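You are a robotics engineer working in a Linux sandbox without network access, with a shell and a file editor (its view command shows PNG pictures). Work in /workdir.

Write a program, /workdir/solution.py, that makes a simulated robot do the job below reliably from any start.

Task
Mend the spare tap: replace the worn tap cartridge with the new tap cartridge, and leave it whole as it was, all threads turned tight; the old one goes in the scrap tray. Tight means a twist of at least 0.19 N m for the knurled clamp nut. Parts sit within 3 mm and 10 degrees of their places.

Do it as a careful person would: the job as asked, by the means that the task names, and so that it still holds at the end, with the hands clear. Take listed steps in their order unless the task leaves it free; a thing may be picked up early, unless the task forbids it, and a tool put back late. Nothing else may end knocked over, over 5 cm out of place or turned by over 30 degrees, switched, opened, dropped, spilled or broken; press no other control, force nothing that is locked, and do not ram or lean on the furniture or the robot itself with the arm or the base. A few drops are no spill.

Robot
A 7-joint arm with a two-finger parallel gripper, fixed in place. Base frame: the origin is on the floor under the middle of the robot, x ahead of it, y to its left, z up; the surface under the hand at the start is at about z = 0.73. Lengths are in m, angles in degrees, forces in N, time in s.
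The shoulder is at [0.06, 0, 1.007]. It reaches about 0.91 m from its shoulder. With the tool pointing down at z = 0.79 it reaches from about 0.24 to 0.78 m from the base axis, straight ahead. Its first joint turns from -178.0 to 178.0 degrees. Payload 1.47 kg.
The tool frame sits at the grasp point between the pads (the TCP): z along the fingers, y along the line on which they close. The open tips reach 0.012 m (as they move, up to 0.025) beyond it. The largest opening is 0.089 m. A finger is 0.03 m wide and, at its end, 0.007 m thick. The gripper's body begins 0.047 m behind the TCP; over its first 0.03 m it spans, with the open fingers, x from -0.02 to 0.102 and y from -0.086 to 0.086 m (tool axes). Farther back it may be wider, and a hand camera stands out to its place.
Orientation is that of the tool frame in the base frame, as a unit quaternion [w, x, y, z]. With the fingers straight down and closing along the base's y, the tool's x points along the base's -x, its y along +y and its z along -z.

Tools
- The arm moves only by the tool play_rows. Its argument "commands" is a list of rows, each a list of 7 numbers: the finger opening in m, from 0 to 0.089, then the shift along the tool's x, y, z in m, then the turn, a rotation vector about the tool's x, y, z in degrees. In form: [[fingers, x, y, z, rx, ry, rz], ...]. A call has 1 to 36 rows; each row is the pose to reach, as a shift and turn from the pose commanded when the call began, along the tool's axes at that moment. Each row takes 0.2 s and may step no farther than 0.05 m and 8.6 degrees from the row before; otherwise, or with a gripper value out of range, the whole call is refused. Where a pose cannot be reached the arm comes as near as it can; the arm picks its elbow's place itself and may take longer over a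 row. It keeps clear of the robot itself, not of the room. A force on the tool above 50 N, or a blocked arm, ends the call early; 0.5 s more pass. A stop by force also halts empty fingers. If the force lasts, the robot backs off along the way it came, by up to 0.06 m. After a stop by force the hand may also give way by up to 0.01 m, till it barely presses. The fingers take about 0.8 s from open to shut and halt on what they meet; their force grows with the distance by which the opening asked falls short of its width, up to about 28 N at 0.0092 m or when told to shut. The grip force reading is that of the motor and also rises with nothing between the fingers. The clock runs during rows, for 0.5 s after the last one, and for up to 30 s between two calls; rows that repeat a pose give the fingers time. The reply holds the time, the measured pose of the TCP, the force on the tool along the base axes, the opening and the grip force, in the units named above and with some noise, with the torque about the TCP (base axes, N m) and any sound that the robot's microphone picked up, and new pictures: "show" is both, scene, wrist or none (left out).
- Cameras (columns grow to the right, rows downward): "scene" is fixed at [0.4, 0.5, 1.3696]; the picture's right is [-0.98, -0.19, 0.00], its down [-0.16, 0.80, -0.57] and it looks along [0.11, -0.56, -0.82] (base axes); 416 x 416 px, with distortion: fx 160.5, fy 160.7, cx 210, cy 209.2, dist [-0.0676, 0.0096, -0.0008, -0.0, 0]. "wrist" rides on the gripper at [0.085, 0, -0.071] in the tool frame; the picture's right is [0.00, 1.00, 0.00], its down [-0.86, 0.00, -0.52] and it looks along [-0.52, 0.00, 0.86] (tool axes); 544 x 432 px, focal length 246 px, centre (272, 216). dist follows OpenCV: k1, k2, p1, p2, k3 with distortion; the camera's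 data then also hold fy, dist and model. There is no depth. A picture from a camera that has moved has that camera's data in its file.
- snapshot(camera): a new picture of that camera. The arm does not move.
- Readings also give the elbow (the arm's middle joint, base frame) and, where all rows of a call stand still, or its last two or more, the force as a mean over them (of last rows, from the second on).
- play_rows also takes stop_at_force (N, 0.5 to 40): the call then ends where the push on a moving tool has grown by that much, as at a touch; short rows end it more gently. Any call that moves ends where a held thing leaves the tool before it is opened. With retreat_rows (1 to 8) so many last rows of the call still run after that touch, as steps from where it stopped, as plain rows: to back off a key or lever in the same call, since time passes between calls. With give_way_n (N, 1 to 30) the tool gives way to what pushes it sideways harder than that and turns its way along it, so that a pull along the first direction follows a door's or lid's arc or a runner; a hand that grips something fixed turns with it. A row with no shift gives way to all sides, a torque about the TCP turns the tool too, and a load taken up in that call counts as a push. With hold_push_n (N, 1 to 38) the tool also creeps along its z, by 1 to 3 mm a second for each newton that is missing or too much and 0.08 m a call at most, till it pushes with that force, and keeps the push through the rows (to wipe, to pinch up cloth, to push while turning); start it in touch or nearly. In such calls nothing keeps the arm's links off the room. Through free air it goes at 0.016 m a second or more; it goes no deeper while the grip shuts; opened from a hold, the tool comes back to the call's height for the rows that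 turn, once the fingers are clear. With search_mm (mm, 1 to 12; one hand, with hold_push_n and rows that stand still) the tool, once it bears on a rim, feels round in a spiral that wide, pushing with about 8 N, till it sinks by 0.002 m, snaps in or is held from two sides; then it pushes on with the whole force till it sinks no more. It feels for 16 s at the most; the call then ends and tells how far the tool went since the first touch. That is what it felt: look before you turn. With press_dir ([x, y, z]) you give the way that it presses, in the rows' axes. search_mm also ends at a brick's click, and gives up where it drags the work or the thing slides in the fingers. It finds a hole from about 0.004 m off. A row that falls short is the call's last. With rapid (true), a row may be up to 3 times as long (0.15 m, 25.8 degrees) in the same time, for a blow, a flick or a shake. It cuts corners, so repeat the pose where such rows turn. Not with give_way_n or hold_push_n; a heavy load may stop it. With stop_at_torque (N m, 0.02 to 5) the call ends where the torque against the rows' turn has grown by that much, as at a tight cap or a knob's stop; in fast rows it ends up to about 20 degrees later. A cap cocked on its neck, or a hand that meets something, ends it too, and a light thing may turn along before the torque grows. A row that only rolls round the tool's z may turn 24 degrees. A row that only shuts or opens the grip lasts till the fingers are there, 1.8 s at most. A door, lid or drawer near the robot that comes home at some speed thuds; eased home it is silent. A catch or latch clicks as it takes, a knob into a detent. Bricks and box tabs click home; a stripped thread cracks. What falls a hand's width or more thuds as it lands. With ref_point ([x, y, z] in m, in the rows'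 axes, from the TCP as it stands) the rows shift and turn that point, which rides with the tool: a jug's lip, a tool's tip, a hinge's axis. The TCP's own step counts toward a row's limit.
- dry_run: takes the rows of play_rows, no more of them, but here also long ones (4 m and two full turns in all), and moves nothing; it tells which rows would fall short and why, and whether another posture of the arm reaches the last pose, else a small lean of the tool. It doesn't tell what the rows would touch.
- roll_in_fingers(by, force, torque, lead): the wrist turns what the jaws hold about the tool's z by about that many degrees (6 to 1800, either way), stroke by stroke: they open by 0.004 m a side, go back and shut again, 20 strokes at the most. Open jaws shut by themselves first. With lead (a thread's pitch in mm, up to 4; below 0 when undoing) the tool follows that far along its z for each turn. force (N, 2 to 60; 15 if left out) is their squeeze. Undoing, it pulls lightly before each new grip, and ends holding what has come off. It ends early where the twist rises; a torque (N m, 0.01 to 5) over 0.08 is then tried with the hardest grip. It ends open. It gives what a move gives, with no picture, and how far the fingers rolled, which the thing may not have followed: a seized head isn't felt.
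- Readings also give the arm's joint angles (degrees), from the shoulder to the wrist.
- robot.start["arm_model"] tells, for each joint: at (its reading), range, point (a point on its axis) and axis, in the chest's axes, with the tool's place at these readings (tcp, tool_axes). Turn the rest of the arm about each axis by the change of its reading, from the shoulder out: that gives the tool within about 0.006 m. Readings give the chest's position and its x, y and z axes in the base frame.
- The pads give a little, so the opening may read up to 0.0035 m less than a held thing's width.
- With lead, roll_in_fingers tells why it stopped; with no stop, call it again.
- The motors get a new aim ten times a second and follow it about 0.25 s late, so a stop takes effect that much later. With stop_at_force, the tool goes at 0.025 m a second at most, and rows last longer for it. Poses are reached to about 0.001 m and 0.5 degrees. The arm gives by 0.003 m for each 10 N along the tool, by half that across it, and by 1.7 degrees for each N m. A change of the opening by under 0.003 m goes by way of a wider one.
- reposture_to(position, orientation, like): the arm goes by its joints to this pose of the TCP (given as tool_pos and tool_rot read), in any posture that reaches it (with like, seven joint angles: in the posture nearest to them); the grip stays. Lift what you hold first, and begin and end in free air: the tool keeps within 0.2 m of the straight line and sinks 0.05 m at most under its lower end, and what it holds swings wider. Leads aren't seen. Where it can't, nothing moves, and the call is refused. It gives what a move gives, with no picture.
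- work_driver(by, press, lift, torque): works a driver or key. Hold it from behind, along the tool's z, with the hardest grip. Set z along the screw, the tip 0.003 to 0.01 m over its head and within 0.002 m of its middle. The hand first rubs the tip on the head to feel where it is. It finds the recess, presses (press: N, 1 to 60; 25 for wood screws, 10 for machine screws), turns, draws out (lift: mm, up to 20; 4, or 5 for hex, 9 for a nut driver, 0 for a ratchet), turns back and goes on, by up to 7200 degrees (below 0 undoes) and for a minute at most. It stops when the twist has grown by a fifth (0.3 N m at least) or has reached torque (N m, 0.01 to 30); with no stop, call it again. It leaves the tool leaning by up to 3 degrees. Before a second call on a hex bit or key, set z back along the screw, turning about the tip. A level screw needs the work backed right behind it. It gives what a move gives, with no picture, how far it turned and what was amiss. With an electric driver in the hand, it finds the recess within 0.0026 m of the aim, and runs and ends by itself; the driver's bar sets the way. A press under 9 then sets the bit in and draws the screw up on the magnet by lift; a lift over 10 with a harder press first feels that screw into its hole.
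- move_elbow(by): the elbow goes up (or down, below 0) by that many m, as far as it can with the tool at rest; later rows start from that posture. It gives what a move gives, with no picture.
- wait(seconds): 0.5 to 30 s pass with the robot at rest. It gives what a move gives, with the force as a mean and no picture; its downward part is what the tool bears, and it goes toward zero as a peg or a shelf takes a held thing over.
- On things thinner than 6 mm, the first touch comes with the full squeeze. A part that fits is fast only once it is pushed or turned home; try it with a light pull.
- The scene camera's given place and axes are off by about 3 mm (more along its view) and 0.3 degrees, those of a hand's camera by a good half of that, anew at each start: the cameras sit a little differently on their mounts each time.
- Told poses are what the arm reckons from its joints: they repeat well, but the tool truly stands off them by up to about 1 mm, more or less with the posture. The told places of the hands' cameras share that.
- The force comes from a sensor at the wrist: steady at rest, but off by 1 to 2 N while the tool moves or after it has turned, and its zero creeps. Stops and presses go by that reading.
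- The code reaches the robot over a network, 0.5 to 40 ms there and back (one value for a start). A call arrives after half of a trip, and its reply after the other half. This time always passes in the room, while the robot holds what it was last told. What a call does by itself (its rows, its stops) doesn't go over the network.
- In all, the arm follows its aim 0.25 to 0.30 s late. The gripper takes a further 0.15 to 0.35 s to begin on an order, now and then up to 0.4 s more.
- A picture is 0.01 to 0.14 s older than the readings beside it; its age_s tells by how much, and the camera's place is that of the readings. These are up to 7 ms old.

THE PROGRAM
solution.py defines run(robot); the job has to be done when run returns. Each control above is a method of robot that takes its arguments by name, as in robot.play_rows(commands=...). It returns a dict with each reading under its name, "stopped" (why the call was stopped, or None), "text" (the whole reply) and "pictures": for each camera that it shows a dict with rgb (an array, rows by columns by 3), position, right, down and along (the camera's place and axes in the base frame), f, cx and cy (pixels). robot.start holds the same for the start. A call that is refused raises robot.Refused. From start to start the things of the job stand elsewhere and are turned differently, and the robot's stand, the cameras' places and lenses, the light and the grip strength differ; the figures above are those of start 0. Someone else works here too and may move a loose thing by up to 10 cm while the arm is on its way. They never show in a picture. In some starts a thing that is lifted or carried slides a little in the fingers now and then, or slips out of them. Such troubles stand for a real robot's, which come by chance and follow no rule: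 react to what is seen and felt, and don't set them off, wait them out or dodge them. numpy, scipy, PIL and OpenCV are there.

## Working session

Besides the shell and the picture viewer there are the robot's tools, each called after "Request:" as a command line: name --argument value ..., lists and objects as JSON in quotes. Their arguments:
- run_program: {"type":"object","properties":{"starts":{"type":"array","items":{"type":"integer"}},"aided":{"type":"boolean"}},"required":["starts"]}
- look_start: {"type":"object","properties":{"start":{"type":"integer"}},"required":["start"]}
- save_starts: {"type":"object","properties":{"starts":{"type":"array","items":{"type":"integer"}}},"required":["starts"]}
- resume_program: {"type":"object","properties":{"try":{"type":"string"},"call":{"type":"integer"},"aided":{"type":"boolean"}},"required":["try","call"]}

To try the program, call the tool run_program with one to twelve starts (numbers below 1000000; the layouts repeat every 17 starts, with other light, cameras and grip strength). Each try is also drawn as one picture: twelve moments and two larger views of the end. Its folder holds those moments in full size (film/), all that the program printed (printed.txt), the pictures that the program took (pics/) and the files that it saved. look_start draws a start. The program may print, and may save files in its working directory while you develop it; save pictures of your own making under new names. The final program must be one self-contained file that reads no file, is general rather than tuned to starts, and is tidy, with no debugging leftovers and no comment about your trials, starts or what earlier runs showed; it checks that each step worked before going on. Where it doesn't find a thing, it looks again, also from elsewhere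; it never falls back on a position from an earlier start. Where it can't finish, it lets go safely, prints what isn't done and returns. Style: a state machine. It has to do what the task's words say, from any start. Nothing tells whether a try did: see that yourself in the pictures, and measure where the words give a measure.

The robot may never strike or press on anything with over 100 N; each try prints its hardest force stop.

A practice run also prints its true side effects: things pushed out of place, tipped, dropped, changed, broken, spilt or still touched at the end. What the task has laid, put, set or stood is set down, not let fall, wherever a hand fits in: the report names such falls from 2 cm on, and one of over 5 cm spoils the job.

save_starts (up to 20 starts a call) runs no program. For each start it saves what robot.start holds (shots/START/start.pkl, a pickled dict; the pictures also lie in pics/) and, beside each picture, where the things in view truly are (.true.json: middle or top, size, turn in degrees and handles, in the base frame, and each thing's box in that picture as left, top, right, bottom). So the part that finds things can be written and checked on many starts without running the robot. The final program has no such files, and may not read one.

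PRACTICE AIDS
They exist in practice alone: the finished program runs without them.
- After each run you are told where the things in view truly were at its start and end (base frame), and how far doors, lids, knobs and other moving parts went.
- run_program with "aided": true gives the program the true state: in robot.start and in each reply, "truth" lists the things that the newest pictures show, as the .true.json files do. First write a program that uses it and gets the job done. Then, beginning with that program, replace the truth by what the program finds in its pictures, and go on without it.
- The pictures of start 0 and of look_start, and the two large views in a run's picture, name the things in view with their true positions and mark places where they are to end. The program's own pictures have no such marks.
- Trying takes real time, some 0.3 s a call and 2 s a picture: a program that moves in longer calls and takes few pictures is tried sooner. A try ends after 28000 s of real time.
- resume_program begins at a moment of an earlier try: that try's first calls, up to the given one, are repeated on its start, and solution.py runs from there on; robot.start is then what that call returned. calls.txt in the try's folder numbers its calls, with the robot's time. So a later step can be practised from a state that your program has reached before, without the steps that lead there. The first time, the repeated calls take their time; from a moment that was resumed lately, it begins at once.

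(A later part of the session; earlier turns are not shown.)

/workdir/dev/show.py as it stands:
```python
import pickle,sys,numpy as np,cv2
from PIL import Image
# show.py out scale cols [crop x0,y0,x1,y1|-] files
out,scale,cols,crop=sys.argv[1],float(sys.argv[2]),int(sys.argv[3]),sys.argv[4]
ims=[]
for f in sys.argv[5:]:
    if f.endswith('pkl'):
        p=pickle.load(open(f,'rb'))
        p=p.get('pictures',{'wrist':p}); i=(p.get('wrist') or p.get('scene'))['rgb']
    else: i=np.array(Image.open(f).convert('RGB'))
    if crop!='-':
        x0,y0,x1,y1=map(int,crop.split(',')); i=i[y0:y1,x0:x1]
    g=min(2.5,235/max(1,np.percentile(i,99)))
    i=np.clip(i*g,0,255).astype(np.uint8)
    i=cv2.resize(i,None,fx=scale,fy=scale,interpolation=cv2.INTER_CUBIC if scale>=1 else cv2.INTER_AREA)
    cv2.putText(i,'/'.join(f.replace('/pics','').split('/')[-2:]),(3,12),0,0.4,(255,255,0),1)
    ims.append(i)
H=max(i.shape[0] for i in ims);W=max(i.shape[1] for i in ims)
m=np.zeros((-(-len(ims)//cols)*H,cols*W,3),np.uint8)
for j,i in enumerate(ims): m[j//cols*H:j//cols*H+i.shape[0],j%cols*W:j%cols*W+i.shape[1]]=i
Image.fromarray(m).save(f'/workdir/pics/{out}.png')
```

View /workdir/pics/a.png

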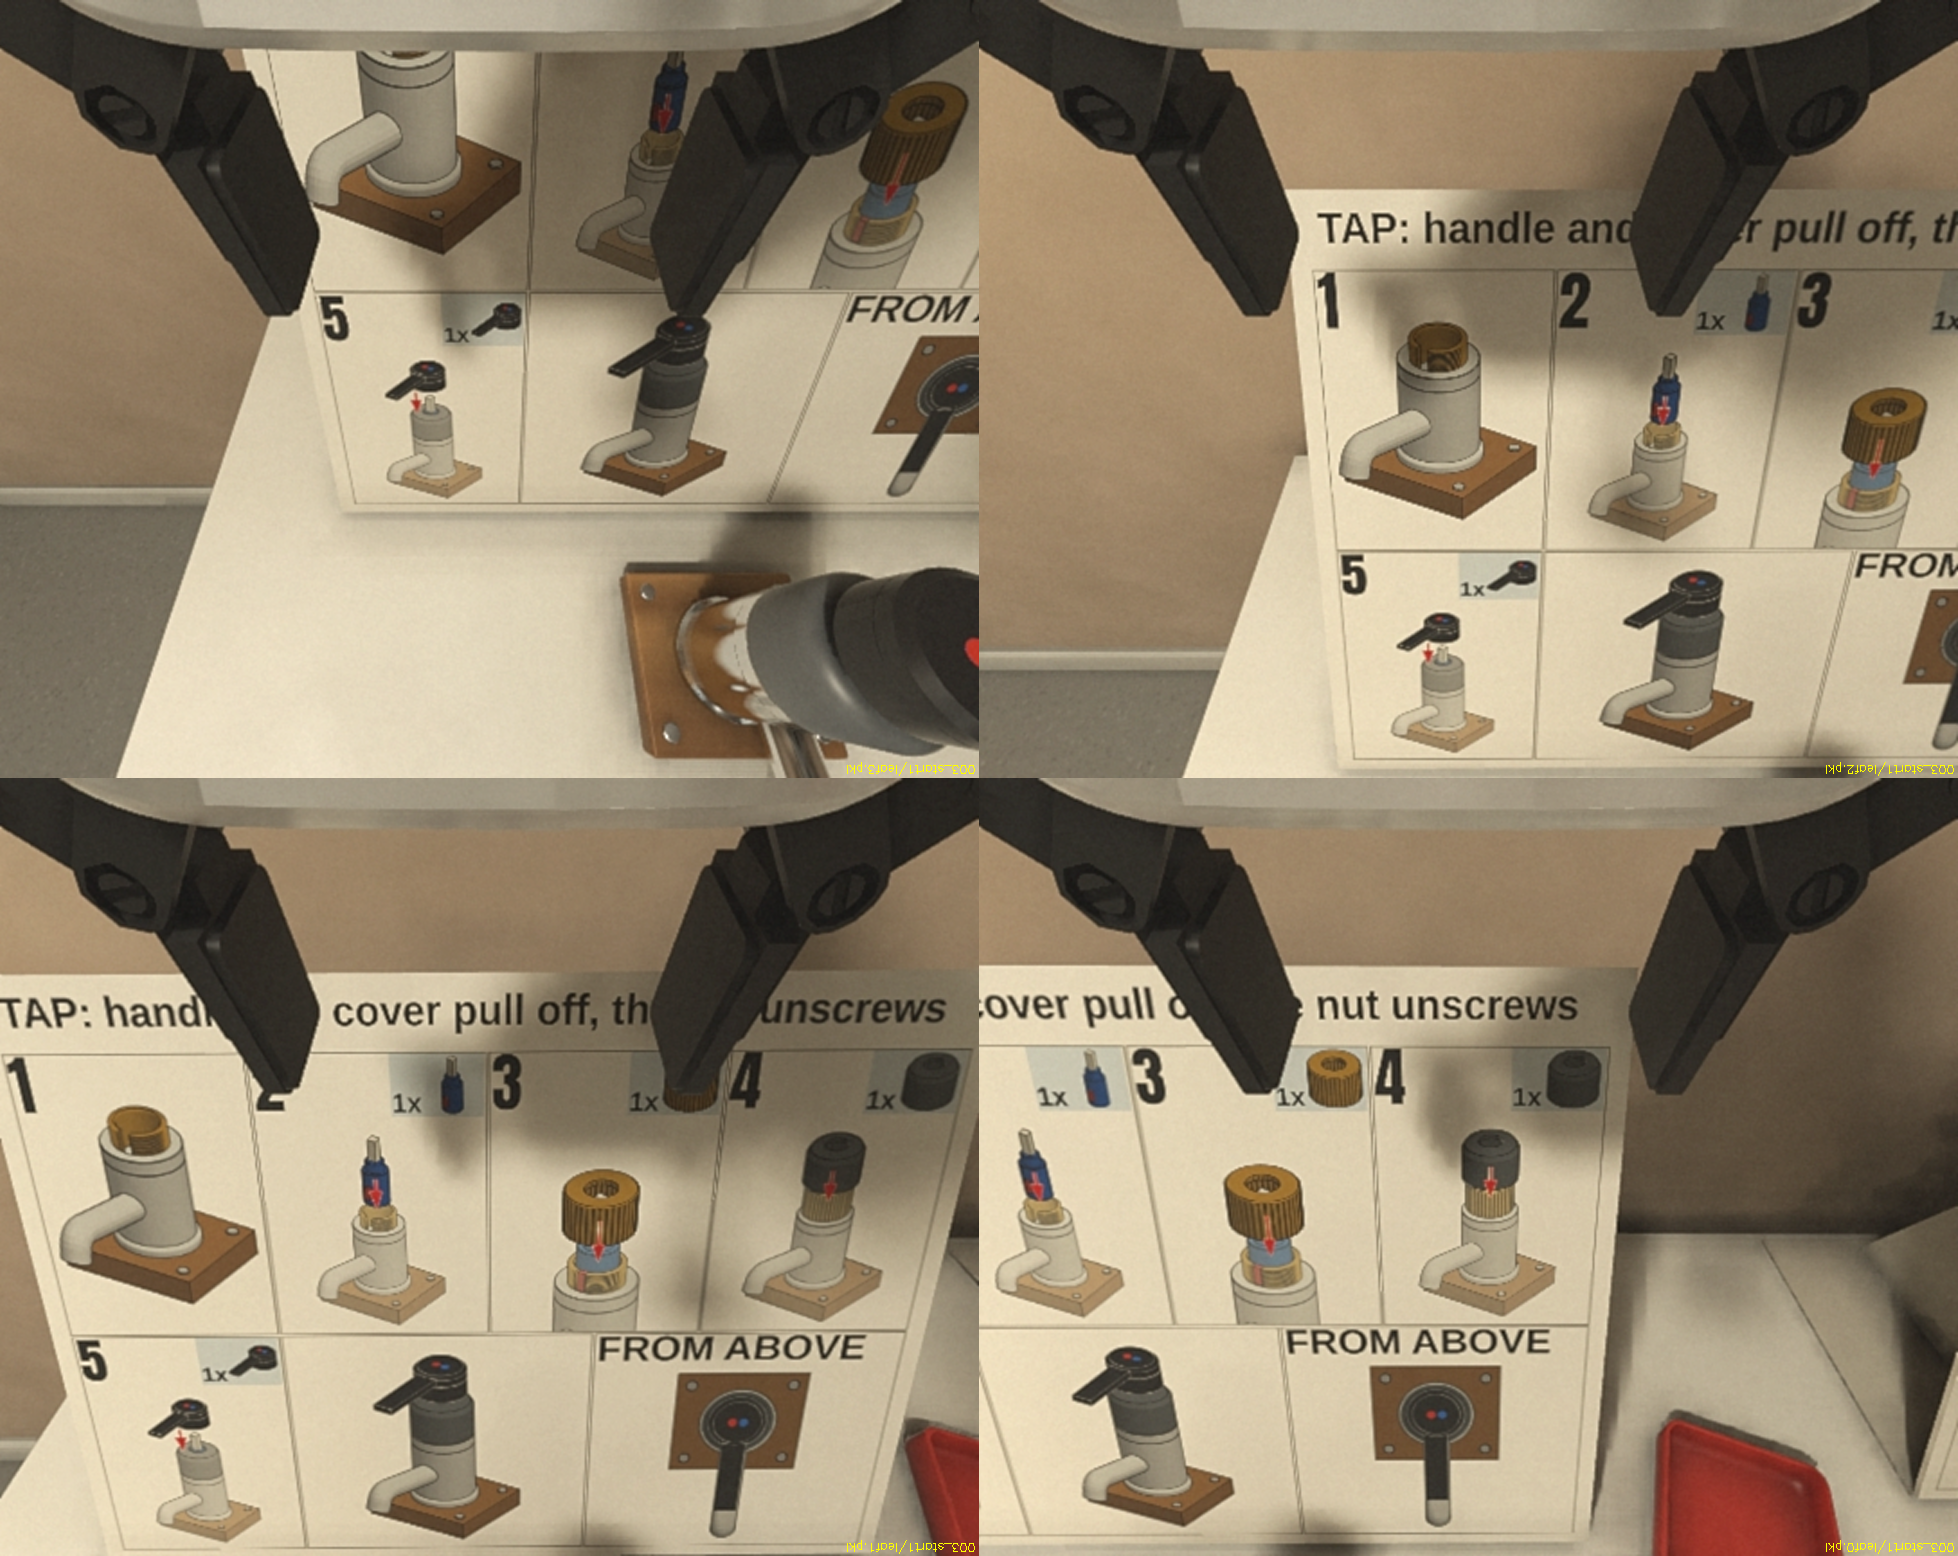

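View /workdir/pics/b.png

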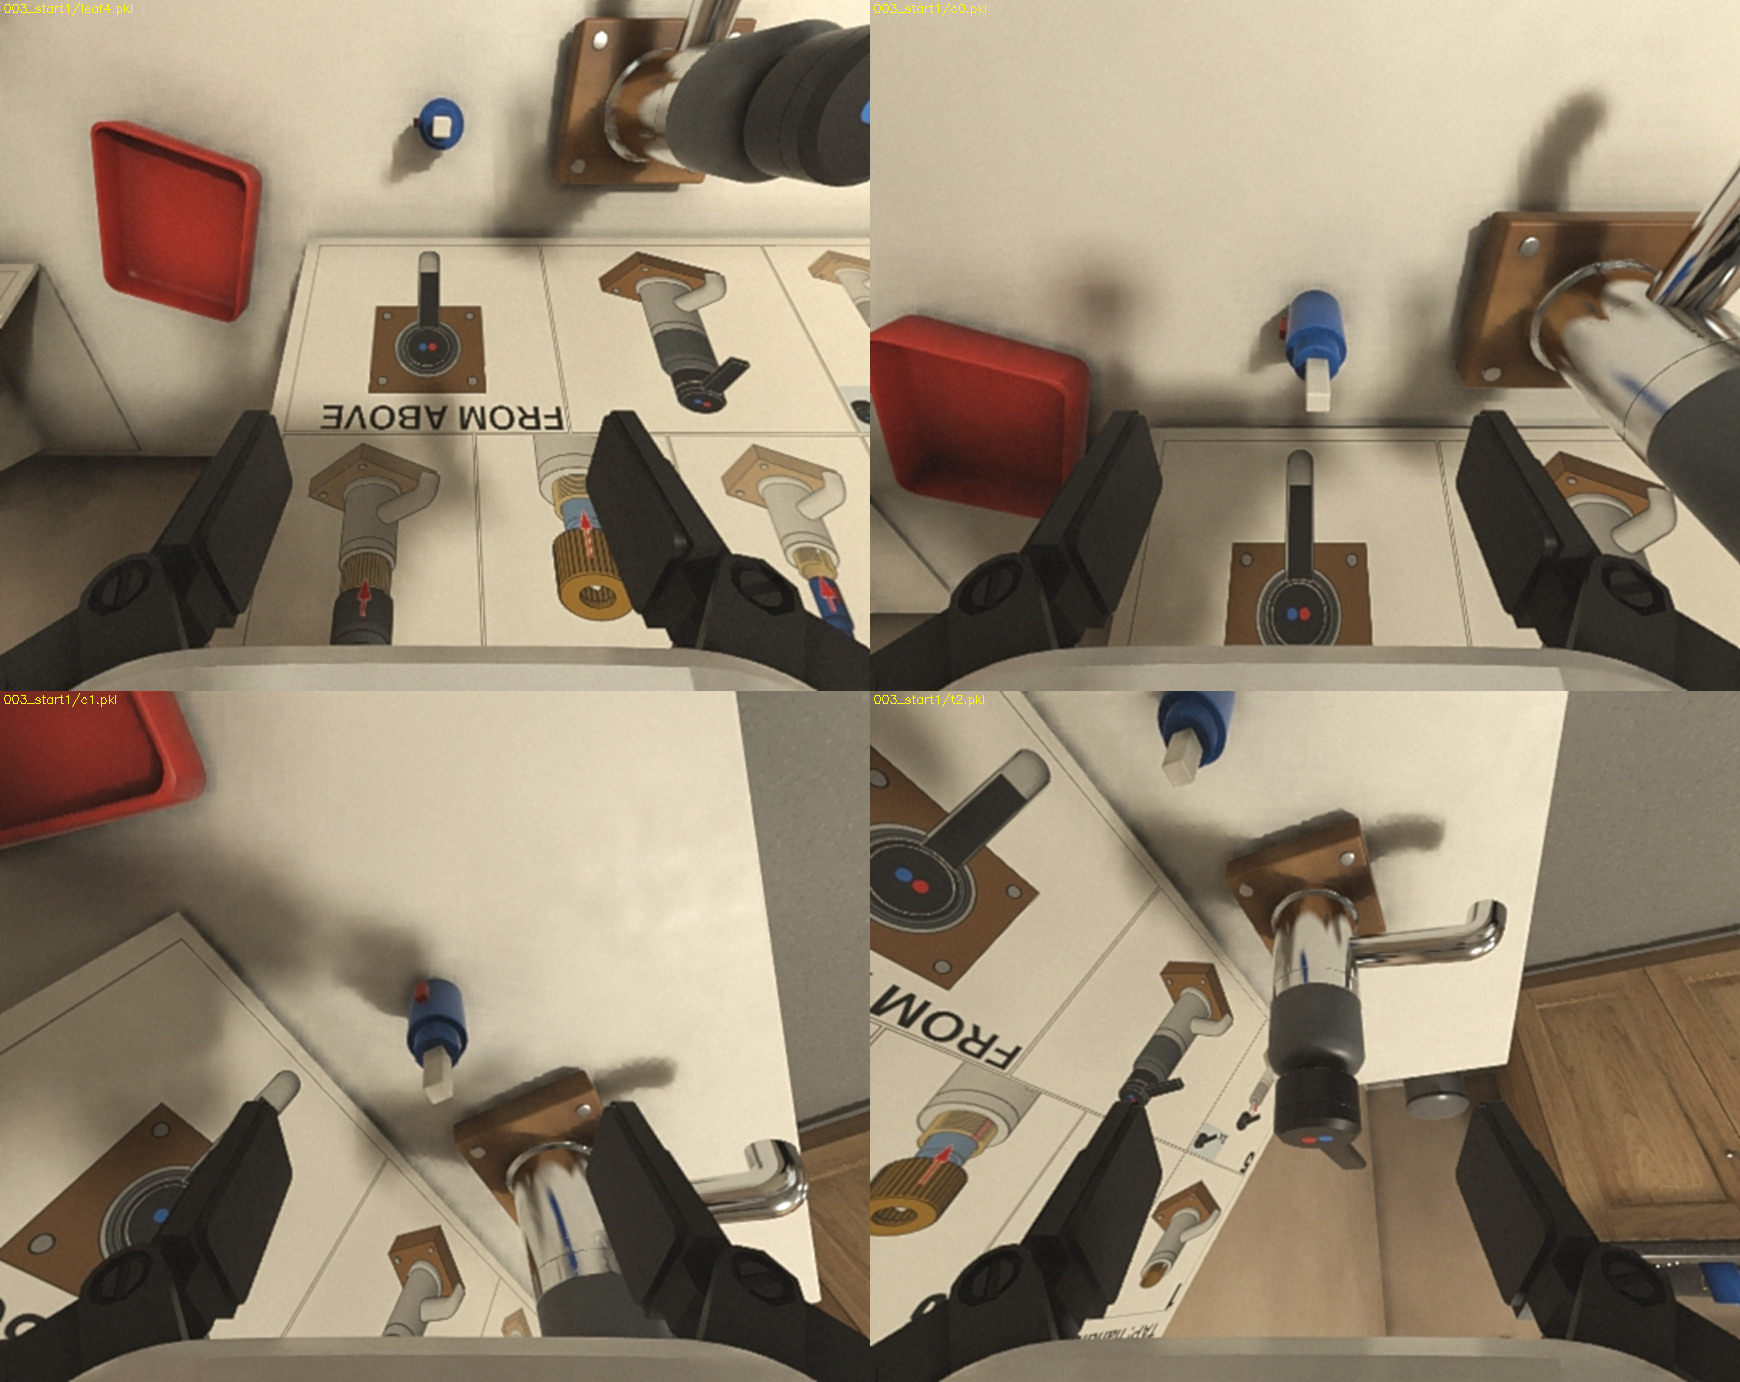

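```bash
cd /workdir; cat > dev/lib0.py <<'E'
import numpy as np, pickle
from scipy.spatial.transform import Rotation as Rot
np.set_printoptions(precision=4, suppress=True, linewidth=200)
DOWN = Rot.from_quat([0,1,0,0])
def down(yaw=0., pitch=0.):
    return Rot.from_euler('z', yaw, degrees=True)*Rot.from_euler('y', pitch, degrees=True)*DOWN
def wrap(a): return (a+180)%360-180
def az(p): return np.degrees(np.arctan2(p[1],p[0]-0.06))
CAM_T=np.array([0.085,0,-0.071]); CAM_A=np.array([-0.517,0,0.856])
class Arm:
    def __init__(s, robot):
        s.robot=robot; s.n=0; s.take(robot.start); s.w=s.r['grip_width'] if s.r['finger_force']<5 else 0; s.sync()
    def sync(s): s.cp=s.p.copy(); s.cR=s.R
    def take(s, r):
        s.r=r; s.p=np.array(r['tool_pos'],float); q=r['tool_rot']; s.R=Rot.from_quat([q[1],q[2],q[3],q[0]])
        s.F=np.array(r['contact_force'])
        if r.get('truth'): s.truth=r['truth']
        s.n+=1
        return r
    def log(s, tag):
        r=s.r
        extra=[l for l in r['text'].split('\n') if not l.startswith(('time_s','tool_pos','tool_rot','contact_force','wrist_torque','grip_width','finger_force','joint angles','elbow','chest','joints allow','stops so'))]
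        e=(s.R*DOWN.inv()).as_euler('ZYX',degrees=True)
        print(s.n-1,tag,r['time_s'],s.p,np.round(e,1),'d',np.round((s.p-s.cp)*1e3,1),'F',r['contact_force'],'T',r['wrist_torque'],'w',r['grip_width'],r['finger_force'],'J',[int(x) for x in r['joint angles']],*extra)
    def rows(s,rows,**kw):
        r=s.take(s.robot.play_rows(commands=[[float(x) for x in q] for q in rows],**kw))
        if r['stopped'] or 'out of reach' in r['text'] or 'hold_push_n' in kw or 'give_way_n' in kw: s.sync()
        else:
            s.cp=s.cp+s.cR.apply(rows[-1][1:4]); s.cR=s.cR*Rot.from_rotvec(rows[-1][4:7],degrees=True)
        return r
    def move(s, p=None, R=None, w=None, step=0.035, astep=8., hold=0, **kw):
        p=s.cp if p is None else np.array(p,float); R=s.cR if R is None else R
        if w is not None: s.w=w
        while True:
            d=s.cR.inv().apply(p-s.cp); rv=(s.cR.inv()*R).as_rotvec(degrees=True)
            n=max(1,int(np.ceil(max(np.linalg.norm(d)/step,np.linalg.norm(rv)/astep))))
            m=min(n,36-hold)
            rows=[[s.w,*(d*(i+1)/n),*(rv*(i+1)/n)] for i in range(m)]
            rows+= [rows[-1]]*hold
            r=s.rows(rows,**kw)
            if 'out of reach' in r['text'] or (r['stopped'] and not kw): s.log('BAD'); raise RuntimeError('short')
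            if m==n or r['stopped']: return r
    def rel(s,d,**kw): return s.move(s.cp+np.array(d),**kw)
    def z(s,z,**kw): return s.move([*s.cp[:2],z],**kw)
    def grip(s,w,n=1,**kw):
        s.w=w
        return s.rows([[w,0,0,0,0,0,0]]*n,**kw)
    def wait(s,t=0.5): return s.take(s.robot.wait(seconds=t))
    def posture(s,p,yaw,pitch=0):
        R=down(yaw,pitch); q=R.as_quat()
        s.take(s.robot.reposture_to(position=[float(x) for x in p],orientation=[float(q[i]) for i in (3,0,1,2)],like=[float(az(p)),10,0,90,0,80,float(wrap(az(p)-yaw-180))]))
        s.cp=np.array(p,float); s.cR=R
    def snap(s,name,cam='wrist'):
        r=s.take(s.robot.snapshot(camera=cam))
        pickle.dump(r,open(f'{name}.pkl','wb'))
        if r.get('truth'): print('   ',name,[(x['name'],x['centre'],x['yaw'],x['tilt'],x['foot_top_z']) for x in r['truth'] if ('tap' in x['name'] or 'nut' in x['name']) and 'leaf' not in x['name']])
    def thing(s,name):
        for x in s.truth:
            if x['name']==name: return x
E
cat dev/lib0.py > solution.py; cat >> solution.py <<'E'
def run(robot):
    a=Arm(robot)
    T=np.array(a.thing('tap cover')['centre'])[:2]
    a.posture([*T,1.05],0); a.log('post'); a.wait(); a.log('w'); a.snap('top')
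    a.z(0.93); a.log('z'); a.wait(); a.log('w'); a.wait(); a.log('w'); a.snap('h0')
    a.move(R=down(-90)); a.log('r'); a.wait(); a.log('w'); a.snap('h90')
    a.move(R=down(-179)); a.log('r'); a.wait(); a.log('w'); a.snap('h180')
    a.move(R=down(0),w=0.065); a.log('r')
    a.z(0.885,step=0.01,stop_at_force=5); a.log('dn'); a.wait(); a.log('w'); a.snap('h_open')
    a.grip(0); a.log('grip'); a.wait(); a.log('w'); a.snap('h_grip')
    for i in range(10):
        a.rel([0,0,0.002],hold=2); a.log('pull')
    a.z(0.92); a.snap('h_held')
    a.move([0.44,0.42,0.92]); a.z(0.77); a.log('pre'); a.z(0.745,step=0.002,stop_at_force=3); a.log('set'); a.snap('h_set')
    a.grip(0.065); a.log('open'); a.snap('h_rel'); a.z(0.80); a.snap('h_park'); a.z(0.92); a.move([*T,0.92]); a.z(0.90,hold=2); a.snap('c_above')
    a.z(0.852,step=0.01,stop_at_force=5); a.log('dn'); a.wait(); a.log('w'); a.snap('c_open')
    a.grip(0); a.log('grip'); a.wait(); a.log('w'); a.snap('c_grip')
    for i in range(8):
        a.rel([0,0,0.002],hold=2); a.log('pull')
    a.z(0.925,step=0.01); a.log('up'); a.snap('c_held')
    a.move([0.44,0.52,0.925]); a.z(0.78); a.log('pre'); a.z(0.745,step=0.002,stop_at_force=3); a.log('set')
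    a.grip(0.07); a.log('open'); a.snap('c_rel'); a.z(0.81); a.snap('c_park'); a.z(0.92); a.move([*T,0.92]); a.z(0.90,hold=2); a.snap('n_above')
    print(a.truth)
E
```

```text
(no output)
```

Request:
run_program --starts '[1]' --aided true

```text
start 1: the program crashed; ended at 3 s after 3 calls; force stops 0; side effects: none; picture: runs/004_start1/film.png
truly, at the start (base frame, m): tap cartridge middle [0.493, 0.181, 0.764], turned -3.0 degrees; tap cover middle [0.485, 0.3, 0.836], turned -90.0 degrees; tap handle middle [0.456, 0.3, 0.873], turned -90.0 degrees; scrap top [0.556, 0.009, 0.734], turned -109.0 degrees; pump barrel middle [0.425, -0.085, 0.792], turned 0.0 degrees; valve ball middle [0.425, -0.136, 0.761], turned 0.0 degrees; scrap tray middle [0.556, 0.009, 0.742], turned -109.0 degrees; drying block middle [0.425, -0.151, 0.752], turned 90.0 degrees; pump spring middle [0.425, -0.176, 0.749], turned 0.0 degrees; tap leaflet middle [0.658, 0.301, 0.863], turned -90.0 degrees
truly, at the end (base frame, m): tap cartridge middle [0.493, 0.181, 0.764], turned -3.0 degrees; tap cover middle [0.485, 0.3, 0.836], turned -90.0 degrees; tap handle middle [0.456, 0.3, 0.873], turned -90.0 degrees; scrap top [0.556, 0.009, 0.734], turned -109.0 degrees; tap leaflet middle [0.658, 0.301, 0.863], turned -90.0 degrees; scrap tray middle [0.556, 0.009, 0.742], turned -109.0 degrees
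1 post 1.7 [0.4846 0.3006 1.0499] [0.  0.1 0.1] d [-0.4  0.6 -0.1] F [0.0, 0.1, -0.3] T [-0.02, -0.01, -0.01] w 0.0888 0.0 J [34, 8, 0, 93, 0, 78, -144]
2 w 2.8 [0.4848 0.2996 1.0501] [0.  0.  0.2] d [-0.2 -0.4  0.1] F [0.0, -0.1, 0.2] T [0.01, -0.01, -0.01] w 0.0888 0.0 J [34, 7, 0, 93, 0, 78, -144] mean force: [0.15, -0.16, -0.01]
Traceback (most recent call last):
  File "solution.py", line 63, in run
    a.posture([*T,1.05],0); a.log('post'); a.wait(); a.log('w'); a.snap('top')
                                                                 ~~~~~~^^^^^^^
  File "solution.py", line 54, in snap
    r=s.take(s.robot.snapshot(camera=cam))
  File "solution.py", line 15, in take
    s.r=r; s.p=np.array(r['tool_pos'],float); q=r['tool_rot']; s.R=Rot.from_quat([q[1],q[2],q[3],q[0]])
                        ~^^^^^^^^^^^^
KeyError: 'tool_pos'
```

```bash
cd /workdir; python3 - <<'E'
for f in ('dev/lib0.py','solution.py'):
    s=open(f).read()
    s=s.replace("r=s.take(s.robot.snapshot(camera=cam))","r=s.take({**s.r,'truth':None,**s.robot.snapshot(camera=cam)})")
    s=s.replace("DOWN = Rot","import builtins\ndef print(*a): builtins.print(*a,file=open('log.txt','a'))\nDOWN = Rot",1)
    open(f,'w').write(s)
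E
```

```text
(no output)
```

Request:
run_program --starts '[1]' --aided true

```text
start 1: the program ran to its end; ended at 81 s after 71 calls; force stops 0; side effects: none; picture: runs/005_start1/film.png
truly, at the start (base frame, m): tap cartridge middle [0.493, 0.181, 0.764], turned -3.0 degrees; tap cover middle [0.485, 0.3, 0.836], turned -90.0 degrees; tap handle middle [0.456, 0.3, 0.873], turned -90.0 degrees; scrap top [0.556, 0.009, 0.734], turned -109.0 degrees; pump barrel middle [0.425, -0.085, 0.792], turned 0.0 degrees; valve ball middle [0.425, -0.136, 0.761], turned 0.0 degrees; scrap tray middle [0.556, 0.009, 0.742], turned -109.0 degrees; drying block middle [0.425, -0.151, 0.752], turned 90.0 degrees; pump spring middle [0.425, -0.176, 0.749], turned 0.0 degrees; tap leaflet middle [0.658, 0.301, 0.863], turned -90.0 degrees
truly, at the end (base frame, m): tap cartridge middle [0.493, 0.181, 0.764], turned -3.0 degrees; knurled clamp nut middle [0.485, 0.3, 0.834], turned -90.0 degrees; tap cover middle [0.44, 0.52, 0.748], turned -90.0 degrees; tap handle middle [0.412, 0.42, 0.743], turned -90.0 degrees; worn tap cartridge middle [0.483, 0.3, 0.842], turned -90.0 degrees; scrap top [0.556, 0.009, 0.734], turned -109.0 degrees; tap leaflet middle [0.658, 0.301, 0.863], turned -90.0 degrees; scrap tray middle [0.556, 0.009, 0.742], turned -109.0 degrees; pump barrel middle [0.425, -0.085, 0.792], turned 0.0 degrees
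```

```bash
cd /workdir; cat runs/005_start1/log.txt | sed "s/('tap cartridge', [^)]*), //"
```

```text
1 post 1.9 [0.485  0.3007 1.0496] [ 0.1  0.  -0.1] d [ 0.   0.7 -0.4] F [0.1, -0.4, -0.2] T [0.06, 0.01, -0.02] w 0.0888 0.0 J [34, 8, 1, 93, 0, 78, -144]
2 w 2.9 [0.4849 0.3003 1.0499] [ 0.1 -0.1 -0.1] d [-0.1  0.3 -0.1] F [0.0, -0.1, 0.0] T [0.01, -0.01, -0.01] w 0.0888 0.1 J [34, 8, 1, 93, 0, 78, -144] mean force: [0.13, -0.17, -0.02]
    top [('tap cover', [0.485, 0.3, 0.836], -90.0, 0, [0.818, 0.854]), ('tap handle', [0.456, 0.3, 0.873], -90.0, 0, [0.86, 0.886])]
4 z 4.3 [0.485  0.2996 0.9304] [ 0.1 -0.1 -0.1] d [ 0.  -0.4  0.4] F [0.0, 0.5, -0.2] T [-0.07, -0.04, -0.01] w 0.0888 0.0 J [33, 11, 2, 109, 0, 59, -144]
5 w 5.3 [0.4846 0.2999 0.9302] [ 0.1 -0.1 -0.1] d [-0.4 -0.1  0.2] F [0.0, 0.3, -0.2] T [-0.05, 0.0, -0.02] w 0.0888 0.0 J [33, 11, 2, 109, 0, 59, -144] mean force: [0.08, 0.29, -0.21]
6 w 6.3 [0.4846 0.2999 0.9302] [ 0.1 -0.1 -0.1] d [-0.4 -0.1  0.2] F [0.0, 0.2, -0.2] T [-0.05, -0.01, -0.02] w 0.0888 0.0 J [33, 11, 2, 109, 0, 59, -144] mean force: [0.09, 0.24, -0.11]
    h0 [('tap cover', [0.485, 0.3, 0.836], -90.0, 0, [0.818, 0.854]), ('tap handle', [0.456, 0.3, 0.873], -90.0, 0, [0.86, 0.886])]
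8 r 9.3 [0.4848 0.3001 0.93  ] [-90.1  -0.1  -0.2] d [-0.2  0.1  0. ] F [0.1, 0.1, 1.5] T [-0.02, 0.1, 0.02] w 0.0888 0.1 J [38, 11, -3, 108, 0, 59, -55]
9 w 10.4 [0.4848 0.3    0.93  ] [-89.8  -0.2  -0.2] d [-0.2  0.   0. ] F [0.1, 0.0, 1.6] T [-0.01, 0.09, 0.03] w 0.0888 0.1 J [38, 11, -3, 108, 0, 59, -55] mean force: [0.11, 0.15, 1.63]
    h90 [('tap cover', [0.485, 0.3, 0.836], -90.0, 0, [0.818, 0.854]), ('tap handle', [0.456, 0.3, 0.873], -90.0, 0, [0.86, 0.886])]
11 r 13.4 [0.485  0.3005 0.93  ] [-179.    -0.2    0.1] d [0.  0.5 0. ] F [-0.1, -0.2, 2.0] T [0.01, 0.08, 0.03] w 0.0888 0.0 J [44, 11, -9, 108, 2, 59, 32]
12 w 14.4 [0.485  0.3006 0.93  ] [-178.7   -0.2    0.1] d [0.  0.6 0. ] F [0.1, -0.4, 2.0] T [0.04, 0.1, 0.03] w 0.0888 0.2 J [44, 11, -9, 108, 2, 59, 32] mean force: [0.03, -0.31, 1.96]
    h180 [('tap cover', [0.485, 0.3, 0.836], -90.0, 0, [0.818, 0.854]), ('tap handle', [0.456, 0.3, 0.873], -90.0, 0, [0.86, 0.886])]
14 r 19.6 [0.4853 0.3    0.9304] [ 0.1 -0.   0.2] d [0.3 0.  0.4] F [0.3, 0.3, -0.3] T [-0.03, 0.03, -0.02] w 0.0649 0.0 J [30, 11, 4, 109, 0, 59, -144]
15 dn 22.0 [0.4847 0.2999 0.8843] [0.  0.  0.2] d [-0.3 -0.1 -0.7] F [-0.1, -0.2, 0.2] T [0.05, -0.02, 0.01] w 0.0649 0.1 J [30, 14, 5, 112, -1, 52, -143]
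16 w 23.0 [0.4848 0.3    0.8848] [0.  0.  0.2] d [-0.2  0.  -0.2] F [-0.1, -0.3, 0.0] T [0.04, -0.01, 0.01] w 0.0649 0.1 J [30, 14, 5, 112, -1, 52, -143] mean force: [-0.17, -0.31, 0.12]
    h_open [('tap cover', [0.485, 0.3, 0.836], -90.0, 0, [0.818, 0.854]), ('tap handle', [0.456, 0.3, 0.873], -90.0, 0, [0.86, 0.886])]
18 grip 24.4 [0.4848 0.2999 0.8848] [0.  0.  0.1] d [-0.2 -0.1 -0.2] F [0.0, -0.2, 0.2] T [0.01, -0.02, 0.01] w 0.04 27.8 J [30, 14, 5, 112, -1, 52, -143] mean force: [-0.19, -0.3, 0.18]
19 w 25.4 [0.4848 0.2999 0.8848] [0.  0.  0.1] d [-0.2 -0.1 -0.2] F [-0.1, 0.0, 0.3] T [0.0, -0.03, 0.01] w 0.04 28.0 J [30, 14, 5, 112, -1, 52, -143] mean force: [-0.06, -0.1, 0.29]
    h_grip [('tap cover', [0.485, 0.3, 0.836], -90.0, 0, [0.818, 0.854]), ('tap handle', [0.456, 0.3, 0.873], -90.0, 0, [0.86, 0.886])]
21 pull 26.6 [0.4848 0.2999 0.8848] [0.  0.  0.1] d [-0.2 -0.1 -2.2] F [1.0, 0.7, -4.9] T [0.02, -0.05, 0.01] w 0.04 27.9 J [30, 14, 5, 112, -1, 52, -143] mean force: [1.41, 0.88, -4.33]
22 pull 27.8 [0.4847 0.2999 0.8888] [0.  0.  0.2] d [-0.3 -0.1 -0.2] F [-0.3, 0.2, -0.3] T [-0.03, -0.03, 0.0] w 0.04 28.3 J [30, 14, 5, 112, -1, 53, -143] mean force: [-0.45, -0.14, -0.3] heard: pop
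23 pull 29.0 [0.4847 0.3001 0.8911] [0.  0.  0.2] d [-0.3  0.1  0.1] F [-0.1, -0.1, -0.7] T [0.02, -0.01, 0.0] w 0.04 27.5 J [30, 14, 5, 112, -1, 53, -143] mean force: [-0.11, -0.27, -0.57]
24 pull 30.2 [0.4849 0.3003 0.8928] [0.  0.  0.2] d [-0.1  0.3 -0.2] F [-0.1, 0.2, -0.5] T [-0.03, -0.01, 0.0] w 0.04 27.8 J [30, 13, 5, 112, -1, 53, -143] mean force: [-0.2, -0.03, -0.49]
25 pull 31.4 [0.4849 0.3001 0.8945] [0.  0.  0.2] d [-0.1  0.1 -0.5] F [-0.2, -0.1, -0.4] T [0.01, -0.03, 0.0] w 0.04 27.9 J [30, 13, 5, 112, -1, 54, -143] mean force: [-0.2, -0.01, -0.36]
26 pull 32.5 [0.485  0.3    0.8966] [0.  0.  0.2] d [ 0.   0.  -0.4] F [0.1, 0.1, -0.4] T [-0.02, 0.03, 0.0] w 0.04 28.2 J [30, 13, 5, 112, -1, 54, -143] mean force: [0.07, -0.04, -0.48]
27 pull 33.7 [0.4848 0.2997 0.8989] [0.  0.  0.2] d [-0.2 -0.3 -0.1] F [0.2, -0.3, -0.4] T [0.04, 0.03, 0.0] w 0.04 28.1 J [30, 13, 5, 111, -1, 54, -143] mean force: [-0.02, -0.33, -0.36]
28 pull 34.9 [0.4847 0.3001 0.9009] [0.  0.  0.2] d [-0.3  0.1 -0.1] F [-0.3, -0.3, -0.2] T [0.04, -0.03, 0.0] w 0.04 27.6 J [30, 13, 5, 111, -1, 54, -143] mean force: [-0.22, -0.22, -0.13]
29 pull 36.1 [0.4847 0.2998 0.9026] [0.  0.  0.2] d [-0.3 -0.2 -0.4] F [0.0, 0.1, -0.2] T [0.01, 0.0, 0.0] w 0.04 28.2 J [30, 13, 5, 111, -1, 55, -143] mean force: [0.02, 0.04, -0.16]
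30 pull 37.2 [0.4848 0.3001 0.9046] [0.  0.  0.2] d [-0.2  0.1 -0.4] F [-0.4, -0.1, -0.4] T [0.01, -0.06, 0.0] w 0.04 28.2 J [30, 13, 5, 111, -1, 55, -143] mean force: [-0.31, -0.06, -0.36]
    h_held [('tap cover', [0.485, 0.3, 0.836], -90.0, 0, [0.818, 0.854]), ('tap handle', [0.456, 0.3, 0.908], -90.0, 0, [0.895, 0.921])]
34 pre 41.0 [0.4403 0.4199 0.7699] [-0.  -0.1  0.2] d [ 0.3 -0.1 -0.1] F [-0.2, -0.5, -0.2] T [0.07, -0.02, 0.01] w 0.04 27.9 J [43, 33, 4, 105, -4, 41, -129]
35 set 43.6 [0.4403 0.4202 0.755 ] [0.  0.  0.2] d [0. 0. 0.] F [0.1, 0.2, 0.2] T [-0.05, 0.01, 0.0] w 0.04 28.0 J [43, 35, 5, 105, -4, 39, -129] stopped in row 10: the force on the tool changed by as much as was asked; the commanded pose now lies on the row's line, as far along as the tool got
    h_set [('tap cover', [0.485, 0.3, 0.836], -90.0, 0, [0.818, 0.854]), ('tap handle', [0.412, 0.42, 0.743], -90.0, 0, [0.73, 0.756])]
37 open 45.0 [0.4403 0.4202 0.755 ] [0.  0.  0.2] d [0. 0. 0.] F [0.1, 0.1, -0.1] T [-0.02, 0.02, -0.01] w 0.0649 0.1 J [43, 35, 5, 105, -4, 39, -129] mean force: [0.13, 0.11, 0.05]
    h_rel [('tap cover', [0.485, 0.3, 0.836], -90.0, 0, [0.818, 0.854]), ('tap handle', [0.412, 0.42, 0.743], -90.0, 0, [0.73, 0.756])]
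    h_park [('tap cover', [0.485, 0.3, 0.836], -90.0, 0, [0.818, 0.854]), ('tap handle', [0.412, 0.42, 0.743], -90.0, 0, [0.73, 0.756])]
    c_above [('tap cover', [0.485, 0.3, 0.836], -90.0, 0, [0.818, 0.854]), ('tap handle', [0.412, 0.42, 0.743], -90.0, 0, [0.73, 0.756]), ('worn tap cartridge', [0.483, 0.3, 0.842], -90.0, 0, [0.808, 0.876])]
45 dn 52.5 [0.4848 0.3002 0.852 ] [-0.1  0.   0.2] d [-0.2  0.2  0. ] F [0.2, -0.5, -0.3] T [0.08, 0.03, 0.01] w 0.0649 0.1 J [33, 17, 1, 114, 0, 47, -144]
46 w 53.5 [0.4847 0.3004 0.8525] [0.  0.  0.2] d [-0.3  0.4  0.5] F [0.4, -0.5, -0.2] T [0.08, 0.05, 0.01] w 0.0649 0.0 J [33, 17, 1, 114, 0, 47, -144] mean force: [0.3, -0.46, -0.23]
    c_open [('tap cover', [0.485, 0.3, 0.836], -90.0, 0, [0.818, 0.854]), ('tap handle', [0.412, 0.42, 0.743], -90.0, 0, [0.73, 0.756]), ('worn tap cartridge', [0.483, 0.3, 0.842], -90.0, 0, [0.808, 0.876])]
48 grip 55.3 [0.4846 0.3    0.8528] [0.  0.  0.1] d [-0.4  0.   0.8] F [0.1, -0.4, -0.1] T [0.04, 0.01, 0.02] w 0.0488 27.1 J [33, 17, 1, 114, 0, 47, -144] mean force: [0.16, -0.54, 0.01]
49 w 56.3 [0.4846 0.3    0.8528] [0.  0.  0.1] d [-0.4  0.   0.8] F [0.2, -0.4, 0.0] T [0.04, 0.02, 0.02] w 0.0488 27.1 J [33, 17, 1, 114, 0, 47, -144] mean force: [0.15, -0.43, -0.03]
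    c_grip [('tap cover', [0.485, 0.3, 0.836], -90.0, 0, [0.818, 0.854]), ('tap handle', [0.412, 0.42, 0.743], -90.0, 0, [0.73, 0.756]), ('worn tap cartridge', [0.483, 0.3, 0.842], -90.0, 0, [0.808, 0.876])]
51 pull 57.5 [0.4846 0.3    0.8528] [0.  0.  0.1] d [-0.4  0.  -1.2] F [1.5, 0.5, -5.1] T [0.05, 0.01, 0.02] w 0.0488 27.6 J [33, 17, 1, 114, 0, 47, -144] mean force: [1.59, 0.67, -4.32]
52 pull 58.7 [0.4847 0.3    0.8569] [-0.  -0.1  0.1] d [-0.3  0.   0.9] F [0.2, -0.2, -0.2] T [0.03, 0.03, 0.01] w 0.0488 27.3 J [33, 16, 1, 114, 0, 48, -144] mean force: [-0.18, -0.38, -0.26] heard: pop
53 pull 59.9 [0.4845 0.2998 0.8588] [0.  0.  0.1] d [-0.5 -0.2  0.8] F [0.1, -0.3, -0.4] T [0.04, 0.0, 0.0] w 0.0488 27.4 J [33, 16, 1, 114, 0, 48, -144] mean force: [0.11, -0.27, -0.31]
54 pull 61.1 [0.4844 0.2997 0.8607] [-0.1  0.   0.1] d [-0.6 -0.3  0.7] F [0.0, -0.1, -0.4] T [0.0, -0.02, -0.02] w 0.0488 27.4 J [33, 16, 1, 114, 0, 49, -144] mean force: [0.02, 0.01, -0.34]
55 pull 62.2 [0.4846 0.3004 0.8628] [0.  0.  0.1] d [-0.4  0.4  0.8] F [0.3, -0.1, -0.2] T [0.02, 0.03, 0.0] w 0.0488 27.6 J [33, 16, 1, 114, 0, 49, -144] mean force: [0.19, -0.29, -0.33]
56 pull 63.4 [0.4846 0.3004 0.8645] [0.  0.  0.1] d [-0.4  0.4  0.5] F [0.5, 0.0, -0.3] T [0.0, 0.07, 0.0] w 0.0488 27.5 J [33, 16, 2, 114, 0, 49, -144] mean force: [0.42, -0.11, -0.34]
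57 pull 64.6 [0.4846 0.3003 0.8664] [0.  0.  0.1] d [-0.4  0.3  0.4] F [0.3, -0.2, -0.3] T [0.03, 0.04, -0.01] w 0.0488 27.6 J [33, 16, 2, 113, 0, 49, -144] mean force: [0.25, -0.26, -0.27]
58 pull 65.8 [0.4845 0.3004 0.8684] [0.  0.  0.1] d [-0.5  0.4  0.4] F [-0.1, 0.1, -0.6] T [-0.01, -0.02, 0.01] w 0.0488 27.6 J [33, 15, 2, 113, 0, 50, -144] mean force: [-0.05, -0.04, -0.47]
59 up 67.5 [0.4844 0.3002 0.9256] [-0.  -0.1  0.1] d [-0.6  0.2  0.6] F [0.1, 0.2, -0.4] T [-0.04, 0.01, 0.0] w 0.0488 27.6 J [32, 11, 2, 109, 0, 58, -144]
    c_held [('knurled clamp nut', [0.485, 0.3, 0.834], -90.0, 0, [0.821, 0.848]), ('tap cover', [0.485, 0.3, 0.909], -90.0, 0, [0.891, 0.926]), ('tap handle', [0.412, 0.42, 0.743], -90.0, 0, [0.73, 0.756]), ('worn tap cartridge', [0.483, 0.3, 0.842], -90.0, 0, [0.808, 0.876])]
62 pre 71.1 [0.4396 0.5197 0.7801] [-0.1 -0.1  0.2] d [-0.4 -0.3  0.1] F [-0.4, -0.2, 0.2] T [0.01, -0.07, 0.0] w 0.0488 27.5 J [48, 46, 7, 81, -6, 52, -122]
63 set 73.8 [0.44   0.5197 0.7647] [-0.1 -0.1  0.1] d [0. 0. 0.] F [0.3, 0.2, 0.2] T [-0.04, 0.08, -0.01] w 0.0488 27.6 J [48, 47, 7, 81, -7, 51, -122] stopped in row 11: the force on the tool changed by as much as was asked; the commanded pose now lies on the row's line, as far along as the tool got
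64 open 74.9 [0.44   0.5196 0.7647] [-0.1 -0.1  0.1] d [ 0.  -0.1  0. ] F [0.2, 0.2, -0.3] T [-0.02, 0.04, -0.01] w 0.0699 0.1 J [48, 47, 7, 81, -7, 51, -122] mean force: [0.27, 0.19, -0.21]
    c_rel [('tap cover', [0.44, 0.52, 0.748], -90.0, 0, [0.73, 0.765]), ('tap handle', [0.412, 0.42, 0.743], -90.0, 0, [0.73, 0.756])]
    c_park [('tap cover', [0.44, 0.52, 0.748], -90.0, 0, [0.73, 0.765]), ('tap handle', [0.412, 0.42, 0.743], -90.0, 0, [0.73, 0.756])]
    n_above [('knurled clamp nut', [0.485, 0.3, 0.834], -90.0, 0, [0.821, 0.848]), ('tap cover', [0.44, 0.52, 0.748], -90.0, 0, [0.73, 0.765]), ('tap handle', [0.412, 0.42, 0.743], -90.0, 0, [0.73, 0.756]), ('worn tap cartridge', [0.483, 0.3, 0.842], -90.0, 0, [0.808, 0.876])]
[{'name': 'tap cartridge', 'centre': [0.493, 0.181, 0.764], 'size': [0.025, 0.028, 0.068], 'yaw': -3.0, 'tilt': 0, 'foot_top_z': [0.73, 0.798]}, {'name': 'knurled clamp nut', 'centre': [0.485, 0.3, 0.834], 'size': [0.042, 0.042, 0.027], 'yaw': -90.0, 'tilt': 0, 'foot_top_z': [0.821, 0.848]}, {'name': 'tap cover', 'centre': [0.44, 0.52, 0.748], 'size': [0.049, 0.049, 0.036], 'yaw': -90.0, 'tilt': 0, 'foot_top_z': [0.73, 0.765]}, {'name': 'tap handle', 'centre': [0.412, 0.42, 0.743], 'size': [0.04, 0.098, 0.026], 'yaw': -90.0, 'tilt': 0, 'foot_top_z': [0.73, 0.756]}, {'name': 'worn tap cartridge', 'centre': [0.483, 0.3, 0.842], 'size': [0.025, 0.028, 0.068], 'yaw': -90.0, 'tilt': 0, 'foot_top_z': [0.808, 0.876]}, {'name': 'scrap', 'top': [0.556, 0.009, 0.734], 'size': [0.084, 0.104], 'yaw': -109.0}, {'name': 'tap leaflet', 'centre': [0.658, 0.301, 0.863], 'size': [0.42, 0.193, 0.265], 'yaw': -90.0, 'tilt': 0, 'foot_top_z': [0.73, 0.995]}, {'name': 'scrap tray', 'centre': [0.556, 0.009, 0.742], 'size': [0.09, 0.11, 0.025], 'yaw': -109.0, 'tilt': 0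, 'foot_top_z': [0.73, 0.755]}, {'name': 'pump barrel', 'centre': [0.425, -0.085, 0.792], 'size': [0.025, 0.025, 0.115], 'yaw': 0.0, 'tilt': 0, 'foot_top_z': [0.735, 0.85]}]
```

```bash
cd /workdir; python3 dev/show.py a 1 3 - runs/005_start1/{top,h0,h90,h_grip,h_park,c_above,c_grip,c_park,n_above}.pkl
cat dev/lib0.py > solution.py; cat >> solution.py <<'E'
def run(robot):
    a=Arm(robot)
    T=np.array([0.485,0.3])
    a.move([*T,0.9],down(0),w=0.06)
    a.z(0.85,step=0.01,stop_at_force=5); a.log('dn'); a.snap('n_open')
    a.grip(0); a.log('grip'); a.snap('n_grip')
    a.take(robot.roll_in_fingers(by=-1800,force=25,torque=0.6,lead=-2)); a.log('roll'); a.sync(); a.snap('n_r1')
    print(a.r['text'])
    for i in range(4):
        a.rel([0,0,0.001],hold=2); a.log('pull')
E
```

```text
(no output)
```

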